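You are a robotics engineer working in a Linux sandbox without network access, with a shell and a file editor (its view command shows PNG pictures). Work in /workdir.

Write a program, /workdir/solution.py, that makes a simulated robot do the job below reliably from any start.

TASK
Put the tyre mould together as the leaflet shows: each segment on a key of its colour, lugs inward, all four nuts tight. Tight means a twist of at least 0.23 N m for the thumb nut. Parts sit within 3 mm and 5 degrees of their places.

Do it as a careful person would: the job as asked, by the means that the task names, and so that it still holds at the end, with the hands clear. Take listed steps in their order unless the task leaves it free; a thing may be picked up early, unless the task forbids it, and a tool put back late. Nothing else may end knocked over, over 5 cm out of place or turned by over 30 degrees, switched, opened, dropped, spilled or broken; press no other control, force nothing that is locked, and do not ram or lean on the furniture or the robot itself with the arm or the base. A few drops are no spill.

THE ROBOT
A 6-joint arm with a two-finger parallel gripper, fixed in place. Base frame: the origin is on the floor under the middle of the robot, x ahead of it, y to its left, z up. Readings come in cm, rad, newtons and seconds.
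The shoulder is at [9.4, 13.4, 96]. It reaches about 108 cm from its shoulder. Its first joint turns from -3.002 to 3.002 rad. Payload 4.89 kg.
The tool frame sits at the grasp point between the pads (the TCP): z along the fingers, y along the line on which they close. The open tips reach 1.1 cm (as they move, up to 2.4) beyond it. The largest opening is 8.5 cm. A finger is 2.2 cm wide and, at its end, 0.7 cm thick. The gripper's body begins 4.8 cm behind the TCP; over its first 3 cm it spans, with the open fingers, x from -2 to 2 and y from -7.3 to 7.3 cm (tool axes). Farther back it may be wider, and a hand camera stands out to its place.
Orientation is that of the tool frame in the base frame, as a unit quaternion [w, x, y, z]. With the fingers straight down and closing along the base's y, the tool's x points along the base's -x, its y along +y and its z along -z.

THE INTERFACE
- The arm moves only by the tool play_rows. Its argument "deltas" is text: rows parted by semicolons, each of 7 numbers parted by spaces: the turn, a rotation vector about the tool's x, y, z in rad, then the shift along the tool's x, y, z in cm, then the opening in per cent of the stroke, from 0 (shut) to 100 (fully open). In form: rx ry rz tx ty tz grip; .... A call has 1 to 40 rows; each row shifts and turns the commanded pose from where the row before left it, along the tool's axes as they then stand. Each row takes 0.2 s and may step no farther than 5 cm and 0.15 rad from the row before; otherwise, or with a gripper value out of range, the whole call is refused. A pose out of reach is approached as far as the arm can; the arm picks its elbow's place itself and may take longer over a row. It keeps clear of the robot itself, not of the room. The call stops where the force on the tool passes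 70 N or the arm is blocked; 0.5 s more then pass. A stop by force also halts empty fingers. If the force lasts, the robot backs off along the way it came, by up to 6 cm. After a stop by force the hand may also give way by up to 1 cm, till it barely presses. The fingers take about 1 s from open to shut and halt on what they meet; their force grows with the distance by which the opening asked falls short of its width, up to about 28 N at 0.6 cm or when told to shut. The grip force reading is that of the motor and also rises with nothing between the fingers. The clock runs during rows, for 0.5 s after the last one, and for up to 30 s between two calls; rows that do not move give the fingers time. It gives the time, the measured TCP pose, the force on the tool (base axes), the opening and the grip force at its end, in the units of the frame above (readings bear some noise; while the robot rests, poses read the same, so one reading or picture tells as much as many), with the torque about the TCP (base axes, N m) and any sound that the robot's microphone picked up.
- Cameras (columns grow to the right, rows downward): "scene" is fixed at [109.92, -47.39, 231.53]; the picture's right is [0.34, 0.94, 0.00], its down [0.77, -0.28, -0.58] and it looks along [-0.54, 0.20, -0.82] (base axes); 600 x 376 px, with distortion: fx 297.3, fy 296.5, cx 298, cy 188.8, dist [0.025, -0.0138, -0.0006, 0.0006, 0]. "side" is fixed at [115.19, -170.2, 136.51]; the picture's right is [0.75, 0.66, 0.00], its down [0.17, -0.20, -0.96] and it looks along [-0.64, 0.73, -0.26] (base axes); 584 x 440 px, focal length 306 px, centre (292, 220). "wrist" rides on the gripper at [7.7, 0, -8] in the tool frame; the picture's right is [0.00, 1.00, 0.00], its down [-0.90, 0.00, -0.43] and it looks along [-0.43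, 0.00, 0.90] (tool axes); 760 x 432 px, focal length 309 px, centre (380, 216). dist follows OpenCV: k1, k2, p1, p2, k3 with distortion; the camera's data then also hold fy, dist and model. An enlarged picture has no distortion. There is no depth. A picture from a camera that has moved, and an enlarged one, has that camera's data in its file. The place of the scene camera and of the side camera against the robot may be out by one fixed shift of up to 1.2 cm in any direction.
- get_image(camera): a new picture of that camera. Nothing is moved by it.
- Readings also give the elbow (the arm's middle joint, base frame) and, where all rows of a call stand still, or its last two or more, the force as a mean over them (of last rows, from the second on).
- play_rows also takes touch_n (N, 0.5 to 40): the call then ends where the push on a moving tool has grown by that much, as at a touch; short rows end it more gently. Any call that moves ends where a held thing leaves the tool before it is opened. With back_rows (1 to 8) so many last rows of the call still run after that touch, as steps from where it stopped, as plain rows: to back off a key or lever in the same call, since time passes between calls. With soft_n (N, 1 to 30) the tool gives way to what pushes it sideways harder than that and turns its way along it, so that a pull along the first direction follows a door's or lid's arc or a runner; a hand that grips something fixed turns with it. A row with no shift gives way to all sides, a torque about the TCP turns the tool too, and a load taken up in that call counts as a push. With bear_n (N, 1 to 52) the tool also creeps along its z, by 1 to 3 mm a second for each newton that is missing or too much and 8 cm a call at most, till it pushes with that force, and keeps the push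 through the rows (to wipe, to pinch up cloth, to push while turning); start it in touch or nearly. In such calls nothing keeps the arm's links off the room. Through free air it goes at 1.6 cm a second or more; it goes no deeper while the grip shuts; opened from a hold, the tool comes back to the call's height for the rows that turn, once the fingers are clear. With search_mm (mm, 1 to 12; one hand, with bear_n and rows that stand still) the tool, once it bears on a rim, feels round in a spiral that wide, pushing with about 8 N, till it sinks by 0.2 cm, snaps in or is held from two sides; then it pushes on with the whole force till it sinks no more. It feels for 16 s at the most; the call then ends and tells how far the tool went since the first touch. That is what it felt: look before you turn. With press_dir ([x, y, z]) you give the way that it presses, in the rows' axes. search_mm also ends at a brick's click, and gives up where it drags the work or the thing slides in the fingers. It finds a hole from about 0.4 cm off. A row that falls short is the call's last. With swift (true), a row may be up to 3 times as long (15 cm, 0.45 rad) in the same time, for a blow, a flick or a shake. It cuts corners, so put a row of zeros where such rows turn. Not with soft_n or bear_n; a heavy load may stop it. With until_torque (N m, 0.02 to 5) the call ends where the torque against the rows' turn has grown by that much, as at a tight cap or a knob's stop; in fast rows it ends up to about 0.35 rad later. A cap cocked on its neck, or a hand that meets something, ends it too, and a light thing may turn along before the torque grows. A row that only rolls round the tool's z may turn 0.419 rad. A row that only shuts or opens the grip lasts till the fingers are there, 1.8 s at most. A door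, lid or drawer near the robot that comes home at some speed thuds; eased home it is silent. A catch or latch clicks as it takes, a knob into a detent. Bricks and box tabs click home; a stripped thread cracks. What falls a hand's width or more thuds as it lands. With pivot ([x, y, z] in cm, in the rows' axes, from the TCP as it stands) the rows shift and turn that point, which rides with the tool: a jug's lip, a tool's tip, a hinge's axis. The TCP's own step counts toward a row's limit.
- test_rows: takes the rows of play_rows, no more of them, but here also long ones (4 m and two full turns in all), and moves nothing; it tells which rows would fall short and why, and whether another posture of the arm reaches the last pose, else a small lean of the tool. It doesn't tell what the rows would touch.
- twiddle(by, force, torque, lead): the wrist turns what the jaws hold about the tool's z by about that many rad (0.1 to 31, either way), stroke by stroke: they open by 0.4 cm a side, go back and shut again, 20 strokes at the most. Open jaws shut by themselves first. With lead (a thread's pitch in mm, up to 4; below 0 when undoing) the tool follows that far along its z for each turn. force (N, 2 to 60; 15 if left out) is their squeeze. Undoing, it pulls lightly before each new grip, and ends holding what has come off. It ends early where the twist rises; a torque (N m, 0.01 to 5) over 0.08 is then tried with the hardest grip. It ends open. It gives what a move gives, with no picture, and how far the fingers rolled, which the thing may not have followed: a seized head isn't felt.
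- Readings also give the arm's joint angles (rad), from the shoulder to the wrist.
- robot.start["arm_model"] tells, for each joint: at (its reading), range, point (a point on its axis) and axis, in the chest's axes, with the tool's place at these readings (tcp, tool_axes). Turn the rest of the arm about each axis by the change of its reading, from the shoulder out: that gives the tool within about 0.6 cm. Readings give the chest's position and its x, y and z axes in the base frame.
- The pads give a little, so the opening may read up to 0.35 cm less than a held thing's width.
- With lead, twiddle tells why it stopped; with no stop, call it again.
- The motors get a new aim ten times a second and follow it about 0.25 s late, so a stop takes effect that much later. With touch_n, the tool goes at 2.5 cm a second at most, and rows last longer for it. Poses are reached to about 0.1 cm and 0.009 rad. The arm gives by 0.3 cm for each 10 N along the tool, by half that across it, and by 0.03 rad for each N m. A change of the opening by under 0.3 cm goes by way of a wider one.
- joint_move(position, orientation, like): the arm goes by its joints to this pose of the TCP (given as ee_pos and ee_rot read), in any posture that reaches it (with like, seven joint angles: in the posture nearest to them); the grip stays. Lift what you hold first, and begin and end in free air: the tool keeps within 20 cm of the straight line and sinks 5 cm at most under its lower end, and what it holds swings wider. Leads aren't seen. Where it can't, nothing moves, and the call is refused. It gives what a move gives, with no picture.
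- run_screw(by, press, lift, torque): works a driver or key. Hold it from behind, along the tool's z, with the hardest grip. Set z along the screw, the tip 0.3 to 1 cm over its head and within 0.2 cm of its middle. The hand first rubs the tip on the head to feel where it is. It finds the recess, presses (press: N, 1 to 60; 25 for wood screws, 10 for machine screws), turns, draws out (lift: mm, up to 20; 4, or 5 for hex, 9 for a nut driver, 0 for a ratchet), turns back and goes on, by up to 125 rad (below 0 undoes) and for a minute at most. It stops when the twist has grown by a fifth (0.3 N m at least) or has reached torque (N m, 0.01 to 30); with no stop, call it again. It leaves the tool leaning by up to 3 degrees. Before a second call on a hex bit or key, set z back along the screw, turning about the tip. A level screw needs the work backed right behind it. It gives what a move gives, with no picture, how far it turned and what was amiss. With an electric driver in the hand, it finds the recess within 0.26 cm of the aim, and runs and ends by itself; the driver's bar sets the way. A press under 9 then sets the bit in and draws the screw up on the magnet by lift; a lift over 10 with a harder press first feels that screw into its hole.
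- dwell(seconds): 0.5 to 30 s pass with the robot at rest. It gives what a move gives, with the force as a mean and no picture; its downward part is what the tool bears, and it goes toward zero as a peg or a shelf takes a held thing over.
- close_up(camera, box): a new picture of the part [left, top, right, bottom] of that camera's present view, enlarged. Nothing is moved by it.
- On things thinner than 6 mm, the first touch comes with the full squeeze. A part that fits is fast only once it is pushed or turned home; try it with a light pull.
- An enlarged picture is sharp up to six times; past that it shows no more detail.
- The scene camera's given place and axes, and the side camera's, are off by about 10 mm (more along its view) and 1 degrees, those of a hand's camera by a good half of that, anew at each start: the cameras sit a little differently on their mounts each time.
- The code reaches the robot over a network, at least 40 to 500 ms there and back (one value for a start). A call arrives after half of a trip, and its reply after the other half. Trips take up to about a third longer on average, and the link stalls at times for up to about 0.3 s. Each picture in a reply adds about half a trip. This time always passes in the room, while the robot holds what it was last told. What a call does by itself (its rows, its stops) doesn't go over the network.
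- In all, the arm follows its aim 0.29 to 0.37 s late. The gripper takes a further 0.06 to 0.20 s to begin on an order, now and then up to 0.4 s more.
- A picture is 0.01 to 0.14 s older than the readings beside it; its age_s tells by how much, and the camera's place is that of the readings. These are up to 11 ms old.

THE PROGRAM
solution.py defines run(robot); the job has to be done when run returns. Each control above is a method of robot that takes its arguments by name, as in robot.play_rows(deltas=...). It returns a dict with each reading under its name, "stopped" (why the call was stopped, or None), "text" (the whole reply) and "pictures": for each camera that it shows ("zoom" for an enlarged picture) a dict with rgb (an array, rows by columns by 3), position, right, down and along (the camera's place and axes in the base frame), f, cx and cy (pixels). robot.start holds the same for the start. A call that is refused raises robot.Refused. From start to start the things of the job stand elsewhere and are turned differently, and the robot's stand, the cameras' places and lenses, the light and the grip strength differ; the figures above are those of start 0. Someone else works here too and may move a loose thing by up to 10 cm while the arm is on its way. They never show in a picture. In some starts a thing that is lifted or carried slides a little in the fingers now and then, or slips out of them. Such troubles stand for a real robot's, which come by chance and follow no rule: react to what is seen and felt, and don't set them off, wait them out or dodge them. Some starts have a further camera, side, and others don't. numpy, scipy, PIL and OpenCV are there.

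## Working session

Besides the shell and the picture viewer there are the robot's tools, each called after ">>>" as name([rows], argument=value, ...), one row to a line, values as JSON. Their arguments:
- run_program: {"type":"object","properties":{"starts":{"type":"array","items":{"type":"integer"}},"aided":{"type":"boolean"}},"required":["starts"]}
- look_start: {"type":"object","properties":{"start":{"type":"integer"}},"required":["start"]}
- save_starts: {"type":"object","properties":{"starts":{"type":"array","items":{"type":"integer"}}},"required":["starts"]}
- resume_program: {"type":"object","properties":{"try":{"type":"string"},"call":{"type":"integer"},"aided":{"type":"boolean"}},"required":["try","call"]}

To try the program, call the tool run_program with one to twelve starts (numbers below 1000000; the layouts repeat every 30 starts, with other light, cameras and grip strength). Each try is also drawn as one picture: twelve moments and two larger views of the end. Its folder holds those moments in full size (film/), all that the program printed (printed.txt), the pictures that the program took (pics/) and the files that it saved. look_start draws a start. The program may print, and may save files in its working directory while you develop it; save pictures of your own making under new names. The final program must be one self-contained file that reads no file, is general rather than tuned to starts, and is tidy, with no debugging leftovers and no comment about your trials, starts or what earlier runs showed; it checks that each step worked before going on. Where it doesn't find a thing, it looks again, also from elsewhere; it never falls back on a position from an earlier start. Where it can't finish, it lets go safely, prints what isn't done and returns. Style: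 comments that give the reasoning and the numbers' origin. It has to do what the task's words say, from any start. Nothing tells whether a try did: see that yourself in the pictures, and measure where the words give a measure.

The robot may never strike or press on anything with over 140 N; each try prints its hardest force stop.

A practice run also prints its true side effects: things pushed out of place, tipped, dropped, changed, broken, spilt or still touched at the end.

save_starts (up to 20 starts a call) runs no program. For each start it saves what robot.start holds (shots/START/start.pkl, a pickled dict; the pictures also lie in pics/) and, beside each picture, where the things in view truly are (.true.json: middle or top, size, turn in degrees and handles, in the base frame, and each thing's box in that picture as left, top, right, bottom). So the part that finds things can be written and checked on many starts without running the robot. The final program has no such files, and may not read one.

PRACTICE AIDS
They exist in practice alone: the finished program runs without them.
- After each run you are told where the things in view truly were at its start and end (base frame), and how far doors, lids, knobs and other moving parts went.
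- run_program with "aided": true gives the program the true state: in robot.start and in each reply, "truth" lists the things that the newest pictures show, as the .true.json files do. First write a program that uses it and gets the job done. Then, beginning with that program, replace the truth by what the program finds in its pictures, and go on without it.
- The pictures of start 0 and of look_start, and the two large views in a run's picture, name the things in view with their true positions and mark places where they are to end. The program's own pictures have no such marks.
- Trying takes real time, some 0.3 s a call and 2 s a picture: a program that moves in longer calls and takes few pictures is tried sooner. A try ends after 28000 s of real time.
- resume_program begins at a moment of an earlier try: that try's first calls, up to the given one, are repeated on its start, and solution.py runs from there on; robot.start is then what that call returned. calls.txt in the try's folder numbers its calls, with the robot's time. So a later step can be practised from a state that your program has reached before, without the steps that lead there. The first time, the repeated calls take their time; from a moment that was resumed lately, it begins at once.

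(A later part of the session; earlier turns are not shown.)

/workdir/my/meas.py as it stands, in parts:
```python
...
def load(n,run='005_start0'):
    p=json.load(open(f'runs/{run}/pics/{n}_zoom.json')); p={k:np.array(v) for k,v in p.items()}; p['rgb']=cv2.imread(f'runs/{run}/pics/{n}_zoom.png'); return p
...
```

View /workdir/my/a.png

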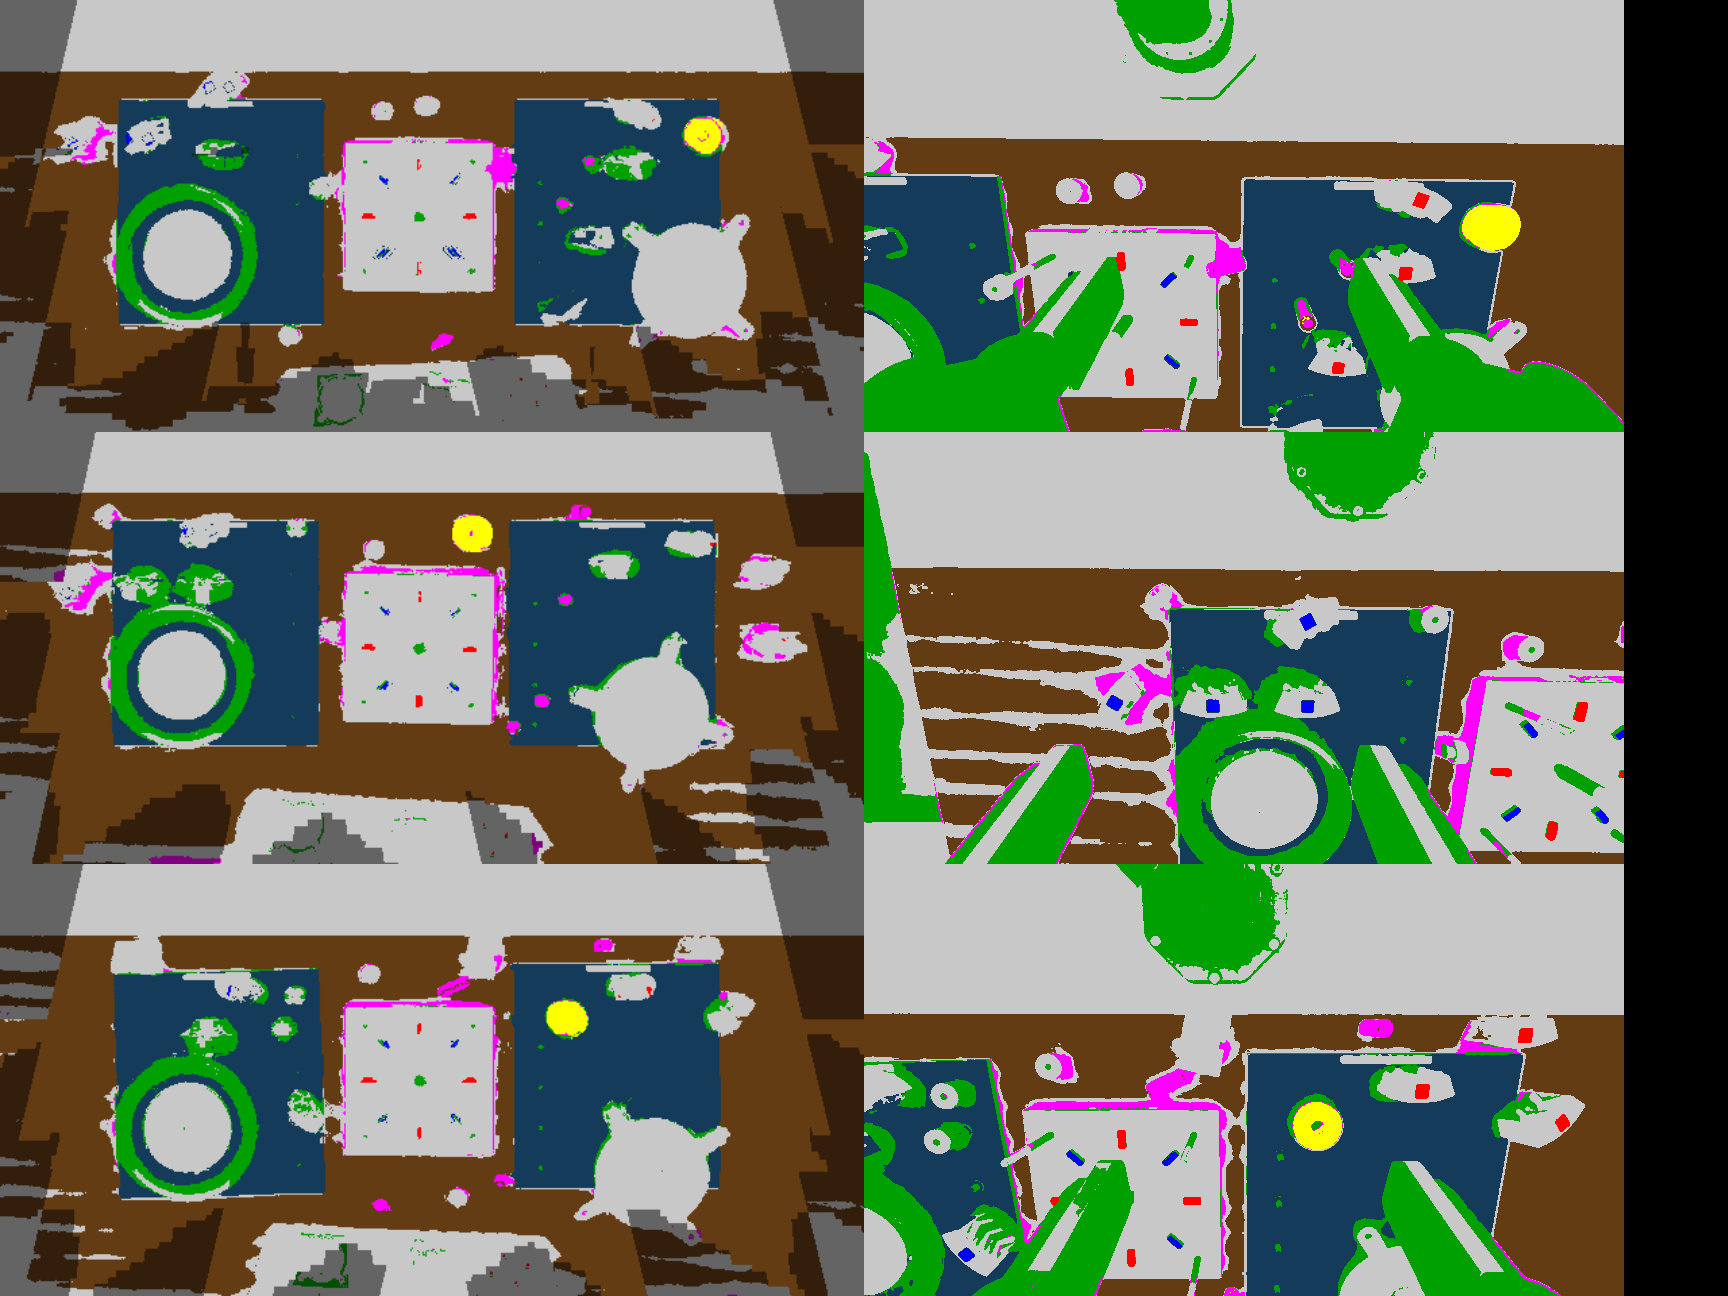

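```bash
cd /workdir; ls; ls src my; cat src/a_geom.py src/b_arm.py
```

```text
my
pics
runs
shots
solution.py
src
start0
my:
a.png
b.png
c.png
cal.pkl
cal0.py
cal1.py
dev.py
ext.py
lib0.py
m.py
meas.py
meas2.py
mont.py
t1.py
t2.py
t3.py
wr0.png
wr1.png
wr2.png

src:
a_geom.py
b_arm.py
c_solid.py
d_parts.py
e_view.py
t_collect.py
import cv2
import numpy as np
from scipy import ndimage
from scipy.spatial import ConvexHull
from scipy.spatial.transform import Rotation

# ----------------------------------------------------------------------------------------
# Geometry. Lengths are cm, angles rad; a pose is a 4 x 4 matrix.
# ----------------------------------------------------------------------------------------
X, Y, Z = np.eye(3)
FINGERS_DOWN = np.diag([-1.0, 1.0, -1.0])


def rot(vector):
    return Rotation.from_rotvec(vector).as_matrix()


def rotvec(R):
    return Rotation.from_matrix(R).as_rotvec()


def pose(position=(0, 0, 0), R=np.eye(3)):
    T = np.eye(4)
    T[:3, :3], T[:3, 3] = R, position
    return T


def inv(T):
    return pose(-T[:3, :3].T @ T[:3, 3], T[:3, :3].T)


def apply(T, points):
    return np.asarray(points) @ T[:3, :3].T + T[:3, 3]


def shifted(T, by):
    return pose(T[:3, 3] + by, T[:3, :3])


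def norm(v):
    return np.linalg.norm(v, axis=-1)


def unit(v):
    return v / np.maximum(norm(v), 1e-9)[..., None]


def heading(angle):
    return np.stack([np.cos(angle), np.sin(angle), 0 * angle], -1)


def azimuth(v):
    return np.arctan2(v[..., 1], v[..., 0])


def wrap(angle, period=2 * np.pi):
    return (angle + period / 2) % period - period / 2


def swing(a, b):
    """Rotation vector of the shortest turn from unit vector a to unit vector b."""
    axis = np.cross(a, b)
    return unit(axis) * np.arctan2(norm(axis), a @ b)


def tilt(T):
    """Angle between a pose's z and the vertical."""
    return np.arccos(np.clip(T[2, 2], -1, 1))


def hand(yaw, pitch=0.0):
    """Tool axes: fingers down, then pitched toward the heading 'yaw', away from the camera."""
    return rot(yaw * Z) @ FINGERS_DOWN @ rot(-pitch * Y)


def fingertip(gap):
    """How far the tips reach past the TCP: they swing on 5.75 cm links, from 1.1 to 2.4 cm."""
    return np.sqrt(5.75 ** 2 - (gap / 2 - 0.55) ** 2) - 3.32


# ----------------------------------------------------------------------------------------
# The arm
# ----------------------------------------------------------------------------------------
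STROKE = 8.5
# Link lengths, from the points in the robot's arm_model.
UPPER_ARM, FOREARM, SIDE_OFFSET, WRIST_LINK, WRIST_TO_TCP = 42.5, 39.2, 13.4, 10.0, 24.2


class Arm:
    """Turns poses into rows. Rows are relative to the commanded pose, so that is tracked here."""

    def __init__(self, robot):
        self.robot = robot
        self.reading = robot.start
        self.aim = self.pose
        self.gap = STROKE
        self.base = np.array(robot.start["chest position"]) + robot.start["arm_model"]["point"][0]

    @property
    def pose(self):
        w, x, y, z = self.reading["ee_rot"]
        return pose(self.reading["ee_pos"], Rotation.from_quat([x, y, z, w]).as_matrix())

    def joints(self, T):
        """First and last joint angle, the share of the arm's length in use, and the wrist's bend."""
        z = T[:3, 2]
        wrist = T[:3, 3] - WRIST_TO_TCP * z - self.base
        first = azimuth(wrist) - np.arcsin(min(1.0, SIDE_OFFSET / norm(wrist[:2])))
        across = heading(first + np.pi / 2)
        outward = unit(np.cross(z, across))
        stretch = norm(wrist - WRIST_LINK * outward - SIDE_OFFSET * across) / (UPPER_ARM + FOREARM)
        last = np.arctan2(T[:3, 1] @ outward, -T[:3, 0] @ outward)
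        return first, last, stretch, norm(np.cross(z, across))

    def reaches(self, T):
        """True if T lies inside the last joint's range and clear of the arm's singular postures."""
        _, last, stretch, bend = self.joints(T)
        return abs(last) < 2.85 and 0.25 < stretch < 0.99 and bend > 0.45

    def lean_and_yaw(self, T):
        """Splits an orientation so that blending two of them never crosses the last joint's stop."""
        lean = swing(-Z, T[:3, 2])
        yaw = azimuth(-(rot(-lean) @ T[:3, 0]))
        first, last = self.joints(T)[:2]
        return np.append(lean, first - last + wrap(yaw - first + last))

    def path(self, goals, step, turn):
        """Poses along straight lines through the goals, at most a step and a turn apart."""
        poses, start = [], self.aim
        for goal in goals:
            a, b = self.lean_and_yaw(start), self.lean_and_yaw(goal)
            angle = norm(b[:3] - a[:3]) + abs(b[3] - a[3])
            count = int(max(norm(goal[:3, 3] - start[:3, 3]) / step, angle / turn)) + 1
            for share in np.arange(1, count + 1) / count:
                c = a + share * (b - a)
                poses.append(pose(start[:3, 3] + share * (goal[:3, 3] - start[:3, 3]), rot(c[:3]) @ hand(c[3])))
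            start = goal
        return poses

    def play(self, poses, **options):
        """Plays one row a pose. Returns why the arm stopped short, or None."""
        for first in range(0, len(poses), 40):
            chunk = [self.aim] + poses[first:first + 40]
            steps = [inv(a) @ b for a, b in zip(chunk, chunk[1:])]
            grip = 100 * np.clip(self.gap / STROKE, 0, 1)
            rows = [" ".join("%.5f" % v for v in (*rotvec(s[:3, :3]), *s[:3, 3], grip)) for s in steps]
            self.reading = self.robot.play_rows(deltas="; ".join(rows), **options)
            self.aim = chunk[-1]
            if self.reading["stopped"]:
                self.aim = self.pose
                return self.reading["stopped"]
        return None

    def move(self, *goals, step=4.8, turn=0.145, **options):
        return self.play(self.path(goals, step, turn), **options)

    def grip(self, gap):
        self.gap = gap
        self.play([self.aim])
        return self.reading["finger_gap"]
```

```bash
cd /workdir; cat src/c_solid.py src/d_parts.py src/e_view.py
```

```text
# ----------------------------------------------------------------------------------------
# Models of the parts: edges to match in pictures, skin points for colour and for clearance
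# ----------------------------------------------------------------------------------------
GREY, RED, BLUE, COPPER, BRASS, BLACK = range(6)
CREASE = np.cos(0.35)  # faces that meet at more than 20 degrees show a line


def spread(a, b, spacing):
    """Points at the middles of equal steps from a to b."""
    count = max(1, int(round(norm(b - a) / spacing)))
    return a + (np.arange(count)[:, None] + 0.5) / count * (b - a)


class Solid:
    """A rigid part, built up from turned and convex pieces."""
    VOXEL = 0.08

    def __init__(self, name, spacing):
        self.name, self.spacing = name, spacing
        self.edge_rows, self.skin_rows, self.pieces = [], [], []
        self.outlines = {}

    def add_edge(self, points, along, normal_a, normal_b, sharp):
        columns = np.broadcast_arrays(points, along, normal_a, normal_b)
        self.edge_rows.append(np.hstack([*columns, np.full((len(columns[0]), 1), sharp)]))

    def add_skin(self, points, normal, colour):
        self.skin_rows.append(np.hstack([*np.broadcast_arrays(points, normal), np.full((len(points), 1), colour)]))

    def lathe(self, profile, colour, at=(0, 0, 0), span=np.pi):
        """Turns an anticlockwise (radius, height) polygon about z, from -span to span."""
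        profile, at = np.array(profile, float), np.array(at, float)
        ahead = np.roll(profile, -1, 0)
        ways = unit(ahead - profile)
        normals = ways[:, ::-1] * [1, -1]

        def lift(rz, angle):
            return rz[..., :1] * heading(angle) + rz[..., 1:] * Z

        def around(radius, spacing):
            count = max(int(2 * span * radius / spacing), int(2 * span))
            return ((np.arange(count) + 0.5) / count * 2 - 1) * span

        for p, q, way, normal, before in zip(profile, ahead, ways, normals, np.roll(normals, 1, 0)):
            if p[0] > 0 and normal @ before < CREASE:
                a = around(p[0], self.spacing)
                self.add_edge(at + lift(p, a), heading(a + np.pi / 2), lift(before, a), lift(normal, a), True)
            if p[0] == 0 and q[0] == 0:
                continue
            for s in spread(p, q, self.spacing):
                if abs(normal[0]) > 0.5:
                    a = around(1, 0.09)
                    half = (a[1] - a[0]) / 2
                    self.add_edge(at + lift(s, a), lift(way, a), lift(normal, a - half), lift(normal, a + half), False)
                if span < np.pi:
                    for end in np.array([[-span], [span]]):
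                        cap = heading(end + np.sign(end) * np.pi / 2)
                        self.add_edge(at + lift(s, end), lift(way, end), lift(normal, end), cap, True)
            for s in spread(p, q, 1.5 * self.spacing):
                a = around(s[0], 1.5 * self.spacing)
                self.add_skin(at + lift(s, a), lift(normal, a), colour)

        def contains(points):
            d = points - at
            r, z = np.hypot(d[:, 0], d[:, 1]), d[:, 2]
            inside = np.zeros(len(d), bool)
            for (r0, z0), (r1, z1) in zip(profile, ahead):
                if z0 != z1:
                    inside ^= ((z0 > z) != (z1 > z)) & (r < r0 + (z - z0) * (r1 - r0) / (z1 - z0))
            return inside & (np.abs(azimuth(d)) <= span)

        self.pieces.append(contains)

    def block(self, corners, colour):
        """Adds the convex hull of some corners."""
        hull = ConvexHull(corners)
        for i, (triangle, plane) in enumerate(zip(hull.simplices, hull.equations)):
            a, b, c = hull.points[triangle]
            for k, j in enumerate(hull.neighbors[i]):
                bend = plane[:3] @ hull.equations[j, :3]
                if j > i and bend < 0.999:
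                    p, q = hull.points[np.delete(triangle, k)]
                    self.add_edge(spread(p, q, self.spacing), unit(q - p), plane[:3], hull.equations[j, :3],
                                  bend < CREASE)
            count = int(norm(np.cross(b - a, c - a)) / (2 * self.spacing) ** 2) + 1
            weights = np.random.default_rng(i).dirichlet([1.5] * 3, count)
            self.add_skin(weights @ [a, b, c], plane[:3], colour)

        def contains(points):
            inside = np.all((points > hull.min_bound) & (points < hull.max_bound), 1)
            inside[inside] = (points[inside] @ hull.equations[:, :3].T + hull.equations[:, 3]).max(1) < 0
            return inside

        self.pieces.append(contains)

    def line(self, corners, normal):
        """A line drawn on a face: a label's border, or the mouth of a slot or hole."""
        for p, q in zip(corners, corners[1:]):
            self.add_edge(spread(p, q, self.spacing / 2), unit(q - p), normal, normal, True)

    def finish(self, middle):
        """Moves the origin to 'middle' and tabulates which space the part fills."""
        self.middle = np.array(middle, float)
        edges, skin = np.vstack(self.edge_rows), np.vstack(self.skin_rows)
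        self.edge_points = edges[:, :3] - middle
        self.edge_ways, self.normal_a, self.normal_b = edges[:, 3:6], edges[:, 6:9], edges[:, 9:12]
        self.sharp = edges[:, 12] > 0
        self.skin, self.skin_normals, self.colours = skin[:, :3] - middle, skin[:, 3:6], skin[:, 6].astype(int)
        self.cloud = np.vstack([self.edge_points[self.sharp], self.skin])
        self.radius = norm(self.cloud).max()
        self.voxel = max(0.06, self.radius / 110)
        self.corner = self.cloud.min(0) - 0.3
        axes = [np.arange(lo, hi + 0.3, self.voxel) for lo, hi in zip(self.corner, self.cloud.max(0))]
        cells = np.stack(np.meshgrid(*axes, indexing="ij"), -1)
        filled = np.any([piece(cells.reshape(-1, 3) + middle) for piece in self.pieces], 0)
        # One layer is peeled off, so that a point on the surface never hides itself.
        self.filled = ndimage.binary_erosion(filled.reshape(cells.shape[:3]))
        return self

    def hides(self, points, eye):
        """Which points the part hides from an eye; all in its own frame."""
        steps = np.arange(0.1, 2 * self.radius, max(0.12, self.radius / 30))
        rays = points[:, None] + unit(eye - points)[:, None] * steps[:, None]
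        cells = np.clip(((rays - self.corner) / self.voxel + 0.5).astype(int), 0, np.array(self.filled.shape) - 1)
        return self.filled[cells[..., 0], cells[..., 1], cells[..., 2]].any(1)

    def outline(self, eye):
        """Edge points, their directions and the skin's indices that an eye (in the part's frame) sees."""
        key = tuple(np.round(np.append(unit(eye) * 18, np.log(norm(eye)) * 5)))
        if key not in self.outlines:
            rays = eye - self.edge_points
            a, b = (rays * self.normal_a).sum(1) > 0, (rays * self.normal_b).sum(1) > 0
            edges = np.flatnonzero(np.where(self.sharp, a | b, a ^ b))
            edges = edges[~self.hides(self.edge_points[edges], eye)]
            skin = np.flatnonzero((unit(eye - self.skin) * self.skin_normals).sum(1) > 0.3)
            skin = skin[~self.hides(self.skin[skin], eye)]
            self.outlines[key] = edges, skin
        edges, skin = self.outlines[key]
        return self.edge_points[edges], self.edge_ways[edges], skin


def turned(name, profile, colour, spacing):
    part = Solid(name, spacing)
    part.lathe(profile, colour)
    return part.finish((0, 0, max(z for _, z in profile) / 2))


def make_segment(name, colour, lugs, lug_swing, crest, root):
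    part = Solid(name, 0.3)
    span = np.radians(22.3)
    part.lathe([(6.5, 0), (8.8, 0), (8.8, 4.1), (8.5, 4.4), (6.5, 4.4)], GREY, span=span)
    for middle in lugs:
        for end in (0.8, 3.85):
            corners = [r * heading(np.radians(middle + lean + side * width / 2)) + z * Z
                       for r, width in ((6.0, crest), (6.55, root))
                       for z, lean in ((end, lug_swing), (2.3, -lug_swing)) for side in (-1, 1)]
            part.block(corners, GREY)
    label = np.array([(x, y, 4.41) for x, y in ((6.8, -0.7), (8.3, -0.7), (8.3, 0.7), (6.8, 0.7), (6.8, -0.7))])
    part.line(label, Z)
    part.skin_rows = [rows[(rows[:, 2] < 4.39) | (np.abs(rows[:, 1]) > 0.8)] for rows in part.skin_rows]
    part.add_skin(np.array([(x, y, 4.41) for x in (7.15, 7.55, 7.95) for y in (-0.35, 0, 0.35)]), Z, colour)
    for x, normal in ((6.49, -X), (8.79, X)):
        part.line(np.array([(x, -0.43, 0), (x, -0.43, 0.55), (x, 0.43, 0.55), (x, 0.43, 0)]), normal)
    return part.finish((7.55, 0, 2.2))


def make_bed():
    part = Solid("bed", 0.5)
    part.block([(x, y, z) for x in (-11, 11) for y in (-11, 11) for z in (-1.8, -0.05)], GREY)
    part.lathe([(0, 0), (0.8, 0), (0.8, 3.8), (0.6, 4.0), (0, 4.0)], GREY)
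    key = np.array([(x, s * y, z) for x in (6.6, 8.8) for s in (-1, 1) for y, z in ((0.4, 0), (0.4, 0.35), (0.25, 0.5))])
    for k in range(8):
        part.block(key @ rot(k * np.pi / 4 * Z).T, (RED, BLUE)[k % 2])
    for stud in STUDS:
        part.lathe([(0, 0), (0.4, 0), (0.4, 6.9), (0.3, 7.0), (0, 7.0)], GREY, at=stud)
    return part.finish((0, 0, 0))


def make_upper_plate():
    part = Solid("upper plate", 0.5)
    part.lathe([(0, 0), (7.9, 0), (7.9, 0.7), (1.9, 0.7), (1.9, 2.4), (1.7, 2.6), (0, 2.6)], GREY)
    circle = heading(np.linspace(0, 2 * np.pi, 25))
    for stud in STUDS:
        rim = np.vstack([stud + 1.25 * circle, 0.6 * stud + 1.25 * circle])
        part.block(np.vstack([rim, rim + 0.7 * Z]), GREY)
        part.line(stud + 0.5 * circle + 0.7 * Z, Z)
    return part.finish((0, 0, 1.3))


STUDS = 8 * np.array([(1, 1, 0), (-1, 1, 0), (-1, -1, 0), (1, -1, 0)], float)


# ----------------------------------------------------------------------------------------
# Pictures
# ----------------------------------------------------------------------------------------
# The hand camera's stated place on the tool; how far it really is off is calibrated.
CAMERA = pose((7.7, 0, -8), np.array([(0, 1, 0), (-0.903, 0, -0.4296), (-0.4296, 0, 0.903)]).T)
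WIDTH, HEIGHT, FOCAL = 760, 432, 309.3


def finger_clearance(points, gap):
    """Rough distance of points (tool frame) from the fingers and their links; below 0 is inside."""
    x, out = np.abs(points[..., 0]), np.abs(points[..., 1]) - gap / 2
    up = fingertip(gap) - points[..., 2]
    # A finger is 0.8 cm thick at its tip and 1.35 cm behind that; its knuckle stands out by 3.1 cm.
    thick = np.interp(up, (0.5, 0.7, 5.0, 9.0), (0.8, 1.35, 3.2, 7.3 - gap / 2))
    half_width = np.interp(up, (3.5, 4.5), (1.1, 2.0))
    inner = np.interp(up, (4.5, 4.8 + fingertip(gap)), (0.0, -gap / 2 - 1))
    return np.max([x - half_width, out - thick, inner - out, -up], 0)


class View:
    """A picture from the hand camera."""
    OFFSETS = np.arange(-7, 8, dtype=np.float32)

    def __init__(self, picture, gap, mount):
        self.rgb = np.asarray(picture["rgb"], np.float32)
        self.focal, self.centre = picture["f"], np.array([picture["cx"], picture["cy"]])
        axes = np.stack([picture["right"], picture["down"], picture["along"]], 1)
        self.stated = pose(picture["position"], Rotation.from_matrix(axes).as_matrix())
        self.tool = self.stated @ inv(CAMERA)
        self.gap, self.levels = gap, {}
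        self.set_mount(mount)

    def set_mount(self, mount):
        self.camera = self.stated @ mount
        self.eye, self.to_camera = self.camera[:3, 3], inv(self.camera)
        # Depth of the gripper on a coarse grid, to tell which points it hides.
        v, u = np.mgrid[4:HEIGHT:8, 4:WIDTH:8]
        rays = np.dstack([(np.dstack([u, v]) - self.centre) / self.focal, np.ones(u.shape)])
        depths = np.arange(3.0, 17.0, 0.35)
        hit = finger_clearance(apply(CAMERA @ mount, rays[:, :, None] * depths[:, None]), self.gap) < 0.1
        self.gripper = ndimage.minimum_filter(np.where(hit.any(2), depths[hit.argmax(2)], np.inf), 3)

    def project(self, points):
        local = apply(self.to_camera, points)
        depth = np.maximum(local[..., 2], 1e-3)
        return local[..., :2] * (self.focal / depth)[..., None] + self.centre, depth

    def shows(self, uv, depth):
        u, v = uv[..., 0], uv[..., 1]
        framed = (u > 3) & (u < WIDTH - 3) & (v > 3) & (v < HEIGHT - 3)
        return framed & (depth < self.gripper[(v * framed).astype(int) // 8, (u * framed).astype(int) // 8])

    def gradients(self, level):
        """Colour gradients of the picture shrunk by 2 ** level, in units of what counts as an edge."""
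        if level not in self.levels:
            small = cv2.resize(self.rgb, None, fx=0.5 ** level, fy=0.5 ** level, interpolation=cv2.INTER_AREA)
            small = cv2.GaussianBlur(small, (0, 0), 0.8)
            gx, gy = (cv2.Sobel(small, cv2.CV_32F, k, 1 - k, scale=1 / 8) for k in (1, 0))
            size = np.sqrt((gx ** 2 + gy ** 2).sum(2))
            # An edge must stand out from the grain, and by 2.5 % from the brightness around it.
            floor = np.maximum(2.5 * np.median(size), 0.025 * cv2.blur(norm(small), (5, 5)))[..., None] + 0.3
            self.levels[level] = gx / floor, gy / floor
        return self.levels[level]

    def match(self, points, ways, reach):
        """Looks across each model edge for picture edges within about 'reach' cm.

        Returns the points in sight, how each would move across its edge in the picture (per cm
        of motion), how far it should move (cm), and how strong the evidence for that is."""
        uv, depth = self.project(points)
        along = self.project(points + 0.01 * ways)[0] - uv
        seen = self.shows(uv, depth) & (norm(along) > 0.003 * self.focal / depth)
        if seen.sum() < 3:
            return None
        points, uv, depth, across = points[seen], uv[seen], depth[seen], unit(along[seen])[:, ::-1] * [1, -1]
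        scale = self.focal / np.median(depth)
        level = int(np.clip(np.log2(reach * scale / 1.3), 0, 3))
        sigma = np.clip(reach * scale / 2 ** level, 0.9, 3.5)
        at = (uv / 2 ** level - 0.5)[:, None] + across[:, None] * self.OFFSETS[:, None]
        gx, gy = (cv2.remap(g, at.astype(np.float32), None, cv2.INTER_LINEAR) for g in self.gradients(level))
        nx, ny = across[:, :1, None], across[:, 1:, None]
        power, total = ((gx * nx + gy * ny) ** 2).sum(2), (gx ** 2 + gy ** 2).sum(2) + 1e-6
        size = np.sqrt(power)
        left, middle, right = size[:, :-2], size[:, 1:-1], size[:, 2:]
        peak = (middle > left) & (middle >= right)
        offsets = self.OFFSETS[1:-1] + peak * (right - left) / np.maximum(2 * (2 * middle - left - right), 1e-6)
        strength = (power / (1 + power) * (power / total) ** 6)[:, 1:-1]
        votes = peak * strength * np.exp(-0.5 * (offsets / sigma) ** 2)
        pixel = 2 ** level * depth / self.focal
        error = (votes * offsets).sum(1) / (votes.sum(1) + 1e-9) * pixel
        motion = np.column_stack([across, -(across * (uv - self.centre)).sum(1) / self.focal]) @ self.camera[:3, :3].T
        return points, motion, error, votes.max(1), sigma * pixel


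def matches(views, solid, T, reach):
    for view in views:
        points, ways, _ = solid.outline(apply(inv(T), view.eye))
        found = view.match(apply(T, points), ways @ T[:3, :3].T, reach)
        if found:
            yield view, *found


def fit(views, solid, T, reaches, slack=(1.0, 1.0, 1.0, 0.3, 0.3, 0.3), prior=None):
    """Draws a pose onto the pictures' edges, looking less far at each round.

    'slack' is how far (cm and rad, base axes) it may stray from the prior. Returns the pose
    and the share of the model's edges that were found."""
    prior = T if prior is None else prior
    stiffness = np.diag(np.array(slack, float) ** -2)
    score = 0.0
    for reach in reaches:
        H = stiffness.copy()
        g = stiffness @ np.append(prior[:3, 3] - T[:3, 3], rotvec(prior[:3, :3] @ T[:3, :3].T))
        found = []
        for _, points, motion, error, votes, sigma in matches(views, solid, T, reach):
            J = np.hstack([motion, np.cross(points - T[:3, 3], motion)])
            # Neighbouring points err together, so each counts as a third of a measurement.
            weighted = J.T * (votes / sigma ** 2 / 3)
            H, g = H + weighted @ J, g + weighted @ error
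            found.append(votes)
        if not found:
            return T, 0.0
        step = np.linalg.solve(H, g)
        T = pose(T[:3, 3] + step[:3], rot(step[3:]) @ T[:3, :3])
        score = np.concatenate(found).sum() / (sum(map(len, found)) + 10)
    return T, score
```

```bash
cd /workdir; cat src/t_collect.py my/dev.py my/cal0.py my/t1.py my/t3.py my/m.py
```

```text
import pickle,time
CAMP=np.array([7.7,0,-8.])
def viewpose(target,yaw,pitch,dist,up=0.2):
    R=hand(yaw,pitch)
    d=R@rot(up*Y)@np.array([-.43,0,.903])
    return pose(np.array(target)-dist*d-R@CAMP,R)
def snap(robot,a,P=None,k=1):
    if k==1: r=robot.get_image(camera='wrist'); p=r['pictures']['wrist']
    else:
        c=inv(a.pose@pose(CAMP,np.array([[0,1,0],[-.903,0,-.43],[-.43,0,.903]]).T))
        q=apply(c,P); u,v=380+309.3*q[0]/q[2],216+309.3*q[1]/q[2]; w,h=760/k,432/k
        u=np.clip(u,w/2,760-w/2); v=np.clip(v,h/2,432-h/2)
        r=robot.close_up(camera='wrist',box=[int(u-w/2),int(v-h/2),int(u+w/2),int(v+h/2)]); p=r['pictures']['zoom']
    p=dict(p); p['truth']=r.get('truth'); p['gap']=a.reading['finger_gap']; p['tool']=a.pose
    return p
def run(robot):
    t0=time.time()
    a=Arm(robot); out={'cal':[],'survey':[]}
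    bed=np.array([t for t in robot.start['truth'] if t['name']=='keyed bed'][0]['centre'])-[0,0,2.8]
    az=azimuth(bed-a.base)
    for dy,pitch,dist in ((-1.7,0,25),(0,-0.35,28),(0.9,0.35,27),(1.9,0,25)):
        T=viewpose(bed,az+dy,pitch,dist,0.1)
        s=a.move(T,T,step=12,turn=0.4,swift=True)
        if s or not a.reaches(T): print(s,a.joints(T))
        out['cal'].append(snap(robot,a,bed,1.4))
    fw=heading(np.pi/4); lf=heading(3*np.pi/4)
    for u,w in ((14,-21),(40,-21),(40,5),(14,5),(-12,5),(-38,5),(-38,-21),(-12,-21)):
        R=hand(np.pi/4,-0.25); c=bed+u*lf+w*fw; c[2]=110
        T=pose(c-R@CAMP,R)
        while not a.reaches(T): T=shifted(T,-heading(azimuth(c-a.base)))
        s=a.move(T,T,step=12,turn=0.4,swift=True)
        if s: print(s)
        out['survey'].append(snap(robot,a))
    pickle.dump(out,open('data.pkl','wb'))
    print('real',t0,time.time()-t0)
import sys,pickle,glob,json,time,os
for _f in sorted(glob.glob('/workdir/src/[a-s]_*.py')): exec(compile(open(_f).read(),_f,'exec'))
def loadpic(run,n,kind='zoom'):
    p=json.load(open(f'/workdir/runs/{run}/pics/{n}_{kind}.json')); p={k:np.array(v) for k,v in p.items()}; p['rgb']=cv2.imread(f'/workdir/runs/{run}/pics/{n}_{kind}.png')[:,:,::-1]; return p
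def draw(view,items,k=1,crop=None,text=None,size=None):
    im=np.clip(view.rgb[:,:,::-1],0,255).astype(np.uint8)
    o=np.zeros(2)
    if crop is not None:
        uv,d=view.project(np.array(crop[0],float)); h=crop[1]*view.focal/d; o=uv-h; k=size/(2*h)
        im=cv2.warpAffine(im,np.array([[k,0,-k*(o[0]-.5)-.5],[0,k,-k*(o[1]-.5)-.5]]),(size,size),flags=cv2.INTER_CUBIC)
    else: im=cv2.resize(im,None,fx=k,fy=k,interpolation=cv2.INTER_CUBIC)
    for solid,T in items:
        P,D,_=solid.outline(apply(inv(T),view.eye)); P=apply(T,P); D=D@T[:3,:3].T
        uv,d=view.project(P); ok=view.shows(uv,d); e=view.project(P+0.15*solid.spacing*D)[0]-uv
        for a,b in zip(uv[ok],e[ok]):
            cv2.line(im,tuple((((a-b-o)*k-.5)*16).astype(int)),tuple((((a+b-o)*k-.5)*16).astype(int)),(0,255,0),1,cv2.LINE_AA,4)
    if text: cv2.putText(im,text,(3,14),0,.45,(0,255,255),1)
    return im
def mosaic(ims,cols,out='/workdir/my/a.png'):
    h=max(i.shape[0] for i in ims); w=max(i.shape[1] for i in ims)
    ims=[cv2.copyMakeBorder(i,0,h-i.shape[0],0,w-i.shape[1],0) for i in ims]
    while len(ims)%cols: ims.append(ims[0]*0)
    cv2.imwrite(out,np.vstack([np.hstack(ims[i:i+cols]) for i in range(0,len(ims),cols)]))
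np.set_printoptions(suppress=True,linewidth=200,precision=3)
import sys,pickle,glob,json
exec(open('/workdir/src/a_geom.py').read())
from scipy.optimize import least_squares
def campose(p): 
    R=np.stack([p['right'],p['down'],p['along']],1); u,_,v=np.linalg.svd(R)
    return pose(p['position'],u@v)
def project(p,C,P):
    q=apply(inv(C),P); return np.stack([p['cx']+p['f']*q[...,0]/q[...,2],p['cy']+p['f']*q[...,1]/q[...,2]],-1)
def blobs(rgb):
    L=np.log(cv2.GaussianBlur(rgb.astype(np.float32),(0,0),0.7)+8)
    out=[]
    for m in ((L[...,0]-L[...,1]>0.5)&(L[...,1]-L[...,2]<0.3), L[...,2]-L[...,0]>0.45):
        n,lab,st,c=cv2.connectedComponentsWithStats(m.astype(np.uint8))
        out.append(c[1:][(st[1:,4]>60)&(st[1:,4]<3000)]+0.5)
    return out
def keys(r,h): return r*heading(np.arange(8)*np.pi/4)+h*Z
def calib(d,verbose=True):
    bed=[t for t in d['cal'][0]['truth'] if t['name']=='keyed bed'][0]
    B=lambda x:pose(x[6:9],rot(x[9]*Z))
    M=lambda x:pose(x[:3],rot(x[3:6]))
    x=np.r_[np.zeros(6),bed['centre'][:2],75.8,np.radians(bed['yaw']),7.7]
    bl=[blobs(p['rgb']) for p in d['cal']]
    for gate in (45,10,4):
        obs=[]
        for p,b in zip(d['cal'],bl):
            uv=project(p,campose(p)@M(x),apply(B(x),keys(x[10],0)))
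            for k in range(8):
                dd=norm(b[k%2]-uv[k])
                if dd.min()<gate: obs.append((p,k,b[k%2][dd.argmin()]))
        f=lambda x:np.concatenate([project(p,campose(p)@M(x),apply(B(x),keys(x[10],0)[k]))-u for p,k,u in obs])
        r=least_squares(f,x,loss='soft_l1'); x=r.x
    if verbose: print(len(obs),'rms %.2f'%np.sqrt(np.mean(r.fun**2)),x[:3].round(2),np.degrees(x[3:6]).round(2),x[6:9].round(2),np.degrees(x[9]).round(2),x[10].round(3),bed['centre'],bed['yaw'])
    return M(x),B(x)
if __name__=='__main__':
  for f in sorted(glob.glob('runs/009*/data.pkl')):
    d=pickle.load(open(f,'rb')); print(f[5:17],end=' '); calib(d)
    for p in d['survey']+d['cal']:
        for t in p['truth']:
            if t['name']=='thumb nut' and f.endswith('28/data.pkl'): print('   ',{k:v for k,v in t.items() if k!='box'})
exec(open('/workdir/my/dev.py').read())
import importlib.util
g={}; exec(open('/workdir/my/cal0.py').read().split("if __name__")[0],g)
t=time.time(); BED=make_bed(); print(time.time()-t,BED.filled.shape,len(BED.edge_points),len(BED.skin))
def bundle(views,M,B,solid=BED):
    for reach in (0.15,0.1,0.06,0.04,0.03,0.03,0.02,0.02):
        H=np.eye(10)*1e-2; gg=np.zeros(10); sc=[]
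        for v,P,m,e,w,s in matches(views,solid,B,reach):
            mc=m@v.camera[:3,:3]; Pc=apply(v.to_camera,P)
            J=np.column_stack([m,np.cross(P-B[:3,3],m)[:,2],-mc,-np.cross(Pc,mc)])
            W=J.T*(w/s**2); H+=W@J; gg+=W@e; sc.append(w.mean())
        x=np.linalg.solve(H,gg); B=pose(B[:3,3]+x[:3],rot(x[3]*Z)@B[:3,:3]); M=M@pose(x[4:7],rot(x[7:]))
        for v in views: v.camera=v.stated@M; v.eye=v.camera[:3,3]; v.to_camera=inv(v.camera)
    return M,B,np.round(sc,2)
CAL={}
for f in sorted(glob.glob('runs/009*/data.pkl')):
    d=pickle.load(open(f,'rb')); M0,B0=g['calib'](d,False); B0[2,3]-=0.3
    views=[View(p,8.5,M0) for p in d['cal']]
    t=time.time(); M,B,sc=bundle(views,M0,B0)
    print(f[5:17],M0[:3,3],M[:3,3],B0[:3,3],B[:3,3],sc,round(time.time()-t,1))
    print('     single view:',[ (fit([v],BED,B,[.05,.03,.02,.02],slack=(1,1,1,1e-4,1e-4,1))[0][:3,3]-B[:3,3]).round(2).tolist() for v in views])
    CAL[int(f.split('start')[1].split('/')[0])]=(M,B)
pickle.dump(CAL,open('my/cal.pkl','wb'))
M,B=CAL[0]
mosaic([draw(View(loadpic('005_start0',n),8.5,M),[(BED,B)],1.2) for n in ('017','023')],2)
exec(open('/workdir/my/dev.py').read())
CAL=pickle.load(open('my/cal.pkl','rb'))
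WOOD,BOARD,OTHER=6,7,8
def chroma(rgb):
    L=np.log(rgb+10); return np.stack([L[...,0]-L[...,1],L[...,1]-L[...,2],L.mean(-1)],-1)
def classes(rgb,grey):
    a,b,l=np.moveaxis(chroma(cv2.GaussianBlur(rgb,(0,0),.7))-grey,-1,0)
    return np.select([(a>.33)&(b<.22),(b<-.38)&(l>-.55),(b>.2)&(b-1.5*a>.2),((b>.44)&(a>.22))|((l<-.5)&(b>.1)),l<-.6,
      (a>.11)&(b>.21)&(l>-.35),(a<-.14)&(b<-.13)&(l<.2)],[RED,BLUE,BRASS,COPPER,BLACK,WOOD,BOARD],GREY)
pal=np.array([(200,200,200),(0,0,255),(255,0,0),(255,0,255),(0,255,255),(0,160,0),(20,60,100),(90,60,20),(0,0,0)],np.uint8)
ims=[]
for s in (17,28,29):
    M,B=CAL[s]; d=pickle.load(open(f'runs/009_start{s}/data.pkl','rb'))
    V=[View(p,8.5,M) for p in d['survey']]
    v=View(d['cal'][1],8.5,M); uv=v.project(apply(B,4*heading(np.arange(40.))))[0].astype(int); grey=np.median(chroma(v.rgb[uv[:,1],uv[:,0]]),0)
    u,w=np.meshgrid(np.arange(-62,66,.2),np.arange(-32,32,.2)); P=B[:3,3]+u[...,None]*heading(3*np.pi/4)+w[...,None]*heading(np.pi/4)-0.4*Z
    votes=np.zeros(u.shape+(9,))
    for v in V:
        C=classes(v.rgb,grey); uv,dp=v.project(P); ok=v.shows(uv,dp); uv=(uv*ok[...,None]).astype(int)
        votes+=ok[...,None]*(C[uv[...,1],uv[...,0]][...,None]==np.arange(9))
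    n=votes.sum(-1); fg=votes[...,:6].sum(-1)
    im=np.where((fg>=0.74*n)[...,None],pal[votes[...,:6].argmax(-1)],pal[6+votes[...,6:8].argmax(-1)]); im[n<2]//=2
    ims+= [cv2.resize(im,None,fx=1.35,fy=1.35),pal[classes(V[0 if s!=28 else 6].rgb,grey)]]
mosaic(ims,2)
import cv2,numpy as np,sys,glob
# usage: m.py out cols scale flip files...
out,cols,sc,flip=sys.argv[1],int(sys.argv[2]),float(sys.argv[3]),int(sys.argv[4])
ims=[]
for f in sys.argv[5:]:
    im=cv2.imread(f)
    if flip: im=im[::-1,::-1].copy()
    if ims: im=cv2.resize(im,(ims[0].shape[1],ims[0].shape[0]),interpolation=cv2.INTER_AREA)
    else: im=cv2.resize(im,None,fx=sc,fy=sc,interpolation=cv2.INTER_AREA)
    cv2.putText(im,f.split('/')[-1][:-4],(3,14),0,0.5,(0,255,255),1)
    ims.append(im)
while len(ims)%cols: ims.append(np.zeros_like(ims[0]))
cv2.imwrite(out,np.vstack([np.hstack(ims[i:i+cols]) for i in range(0,len(ims),cols)]))
```

View /workdir/start0/pics/000_scene.png

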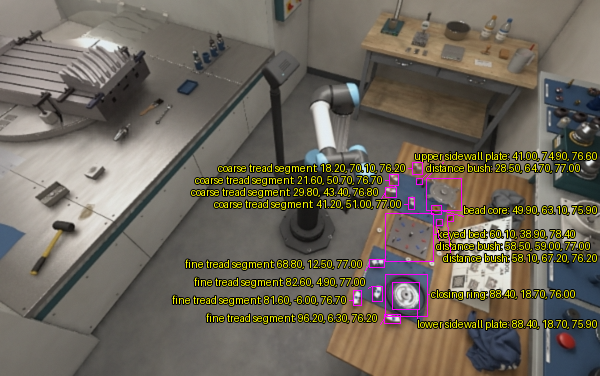

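```bash
cd /workdir; ls runs; ls runs/005_start0/pics | head -80; python3 - <<'E'
import json,glob
for f in glob.glob('shots/0/pics/*.true.json'):
    print(f)
    d=json.load(open(f))
    for t in (d if isinstance(d,list) else d['things']): print({k:v for k,v in t.items() if k!='box'})
    break
E
```

```text
002_start1
004_start0
005_start0
006_start0
007_start1
008_start0
008_start29
009_start0
009_start11
009_start17
009_start21
009_start28
009_start29
009_start3
009_start6
000_scene.json
000_scene.png
000_side.json
000_side.png
000_wrist.json
000_wrist.png
002_wrist.json
002_wrist.png
003_zoom.json
003_zoom.png
004_zoom.json
004_zoom.png
005_zoom.json
005_zoom.png
006_zoom.json
006_zoom.png
007_zoom.json
007_zoom.png
008_zoom.json
008_zoom.png
009_zoom.json
009_zoom.png
010_zoom.json
010_zoom.png
011_zoom.json
011_zoom.png
017_zoom.json
017_zoom.png
023_zoom.json
023_zoom.png
029_zoom.json
029_zoom.png
035_zoom.json
035_zoom.png
041_zoom.json
041_zoom.png
047_zoom.json
047_zoom.png
053_zoom.json
053_zoom.png
059_zoom.json
059_zoom.png
065_zoom.json
065_zoom.png
071_zoom.json
071_zoom.png
077_zoom.json
077_zoom.png
083_zoom.json
083_zoom.png
089_zoom.json
089_zoom.png
shots/0/pics/000_wrist.true.json
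{'name': 'keyed bed', 'centre': [60.1, 38.9, 78.4], 'size': [22.0, 22.0, 8.8], 'yaw': -45.0, 'tilt': 0, 'foot_top_z': [74.0, 82.8]}
{'name': 'lower sidewall plate', 'centre': [88.4, 18.7, 75.9], 'size': [12.9, 12.9, 2.2], 'yaw': -45.0, 'tilt': 0, 'foot_top_z': [74.8, 77.0]}
{'name': 'bead core', 'centre': [49.9, 63.1, 75.9], 'size': [5.4, 5.4, 2.2], 'yaw': 132.0, 'tilt': 0, 'foot_top_z': [74.8, 77.0]}
{'name': 'closing ring', 'centre': [88.4, 18.7, 76.0], 'size': [20.1, 20.1, 2.4], 'yaw': -45.0, 'tilt': 0, 'foot_top_z': [74.8, 77.2]}
{'name': 'upper sidewall plate', 'centre': [41.0, 74.9, 76.6], 'size': [18.5, 18.5, 2.6], 'yaw': 42.0, 'tilt': 4, 'foot_top_z': [74.4, 78.7]}
{'name': 'coarse tread segment', 'centre': [18.2, 70.1, 76.2], 'size': [6.7, 3.1, 4.4], 'yaw': 3.0, 'tilt': 0, 'foot_top_z': [74.0, 78.4]}
{'name': 'fine tread segment', 'centre': [68.8, 12.5, 77.0], 'size': [6.7, 3.2, 4.4], 'yaw': 74.0, 'tilt': 0, 'foot_top_z': [74.8, 79.2]}
{'name': 'coarse tread segment', 'centre': [41.2, 51.0, 77.0], 'size': [6.7, 3.1, 4.4], 'yaw': -27.0, 'tilt': 0, 'foot_top_z': [74.8, 79.2]}
{'name': 'fine tread segment', 'centre': [82.6, 4.9, 77.0], 'size': [6.7, 3.2, 4.4], 'yaw': -45.0, 'tilt': 0, 'foot_top_z': [74.8, 79.2]}
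{'name': 'coarse tread segment', 'centre': [21.6, 50.7, 76.7], 'size': [6.7, 3.1, 4.4], 'yaw': -174.0, 'tilt': 11, 'foot_top_z': [73.9, 79.5]}
{'name': 'fine tread segment', 'centre': [81.6, -6.0, 76.7], 'size': [6.7, 3.2, 4.4], 'yaw': 139.0, 'tilt': 9, 'foot_top_z': [74.0, 79.4]}
{'name': 'coarse tread segment', 'centre': [29.8, 43.4, 76.8], 'size': [6.7, 3.1, 4.4], 'yaw': -136.0, 'tilt': 12, 'foot_top_z': [74.0, 79.7]}
{'name': 'fine tread segment', 'centre': [96.2, 6.3, 76.2], 'size': [6.7, 3.2, 4.4], 'yaw': -123.0, 'tilt': 0, 'foot_top_z': [74.0, 78.4]}
{'name': 'distance bush', 'centre': [58.5, 59.0, 77.0], 'size': [1.8, 1.8, 4.4], 'yaw': -98.0, 'tilt': 0, 'foot_top_z': [74.8, 79.2]}
{'name': 'distance bush', 'centre': [58.1, 67.2, 76.2], 'size': [1.8, 1.8, 4.4], 'yaw': 114.0, 'tilt': 0, 'foot_top_z': [74.0, 78.4]}
{'name': 'distance bush', 'centre': [28.5, 64.7, 77.0], 'size': [1.8, 1.8, 4.4], 'yaw': -7.0, 'tilt': 0, 'foot_top_z': [74.8, 79.2]}
```

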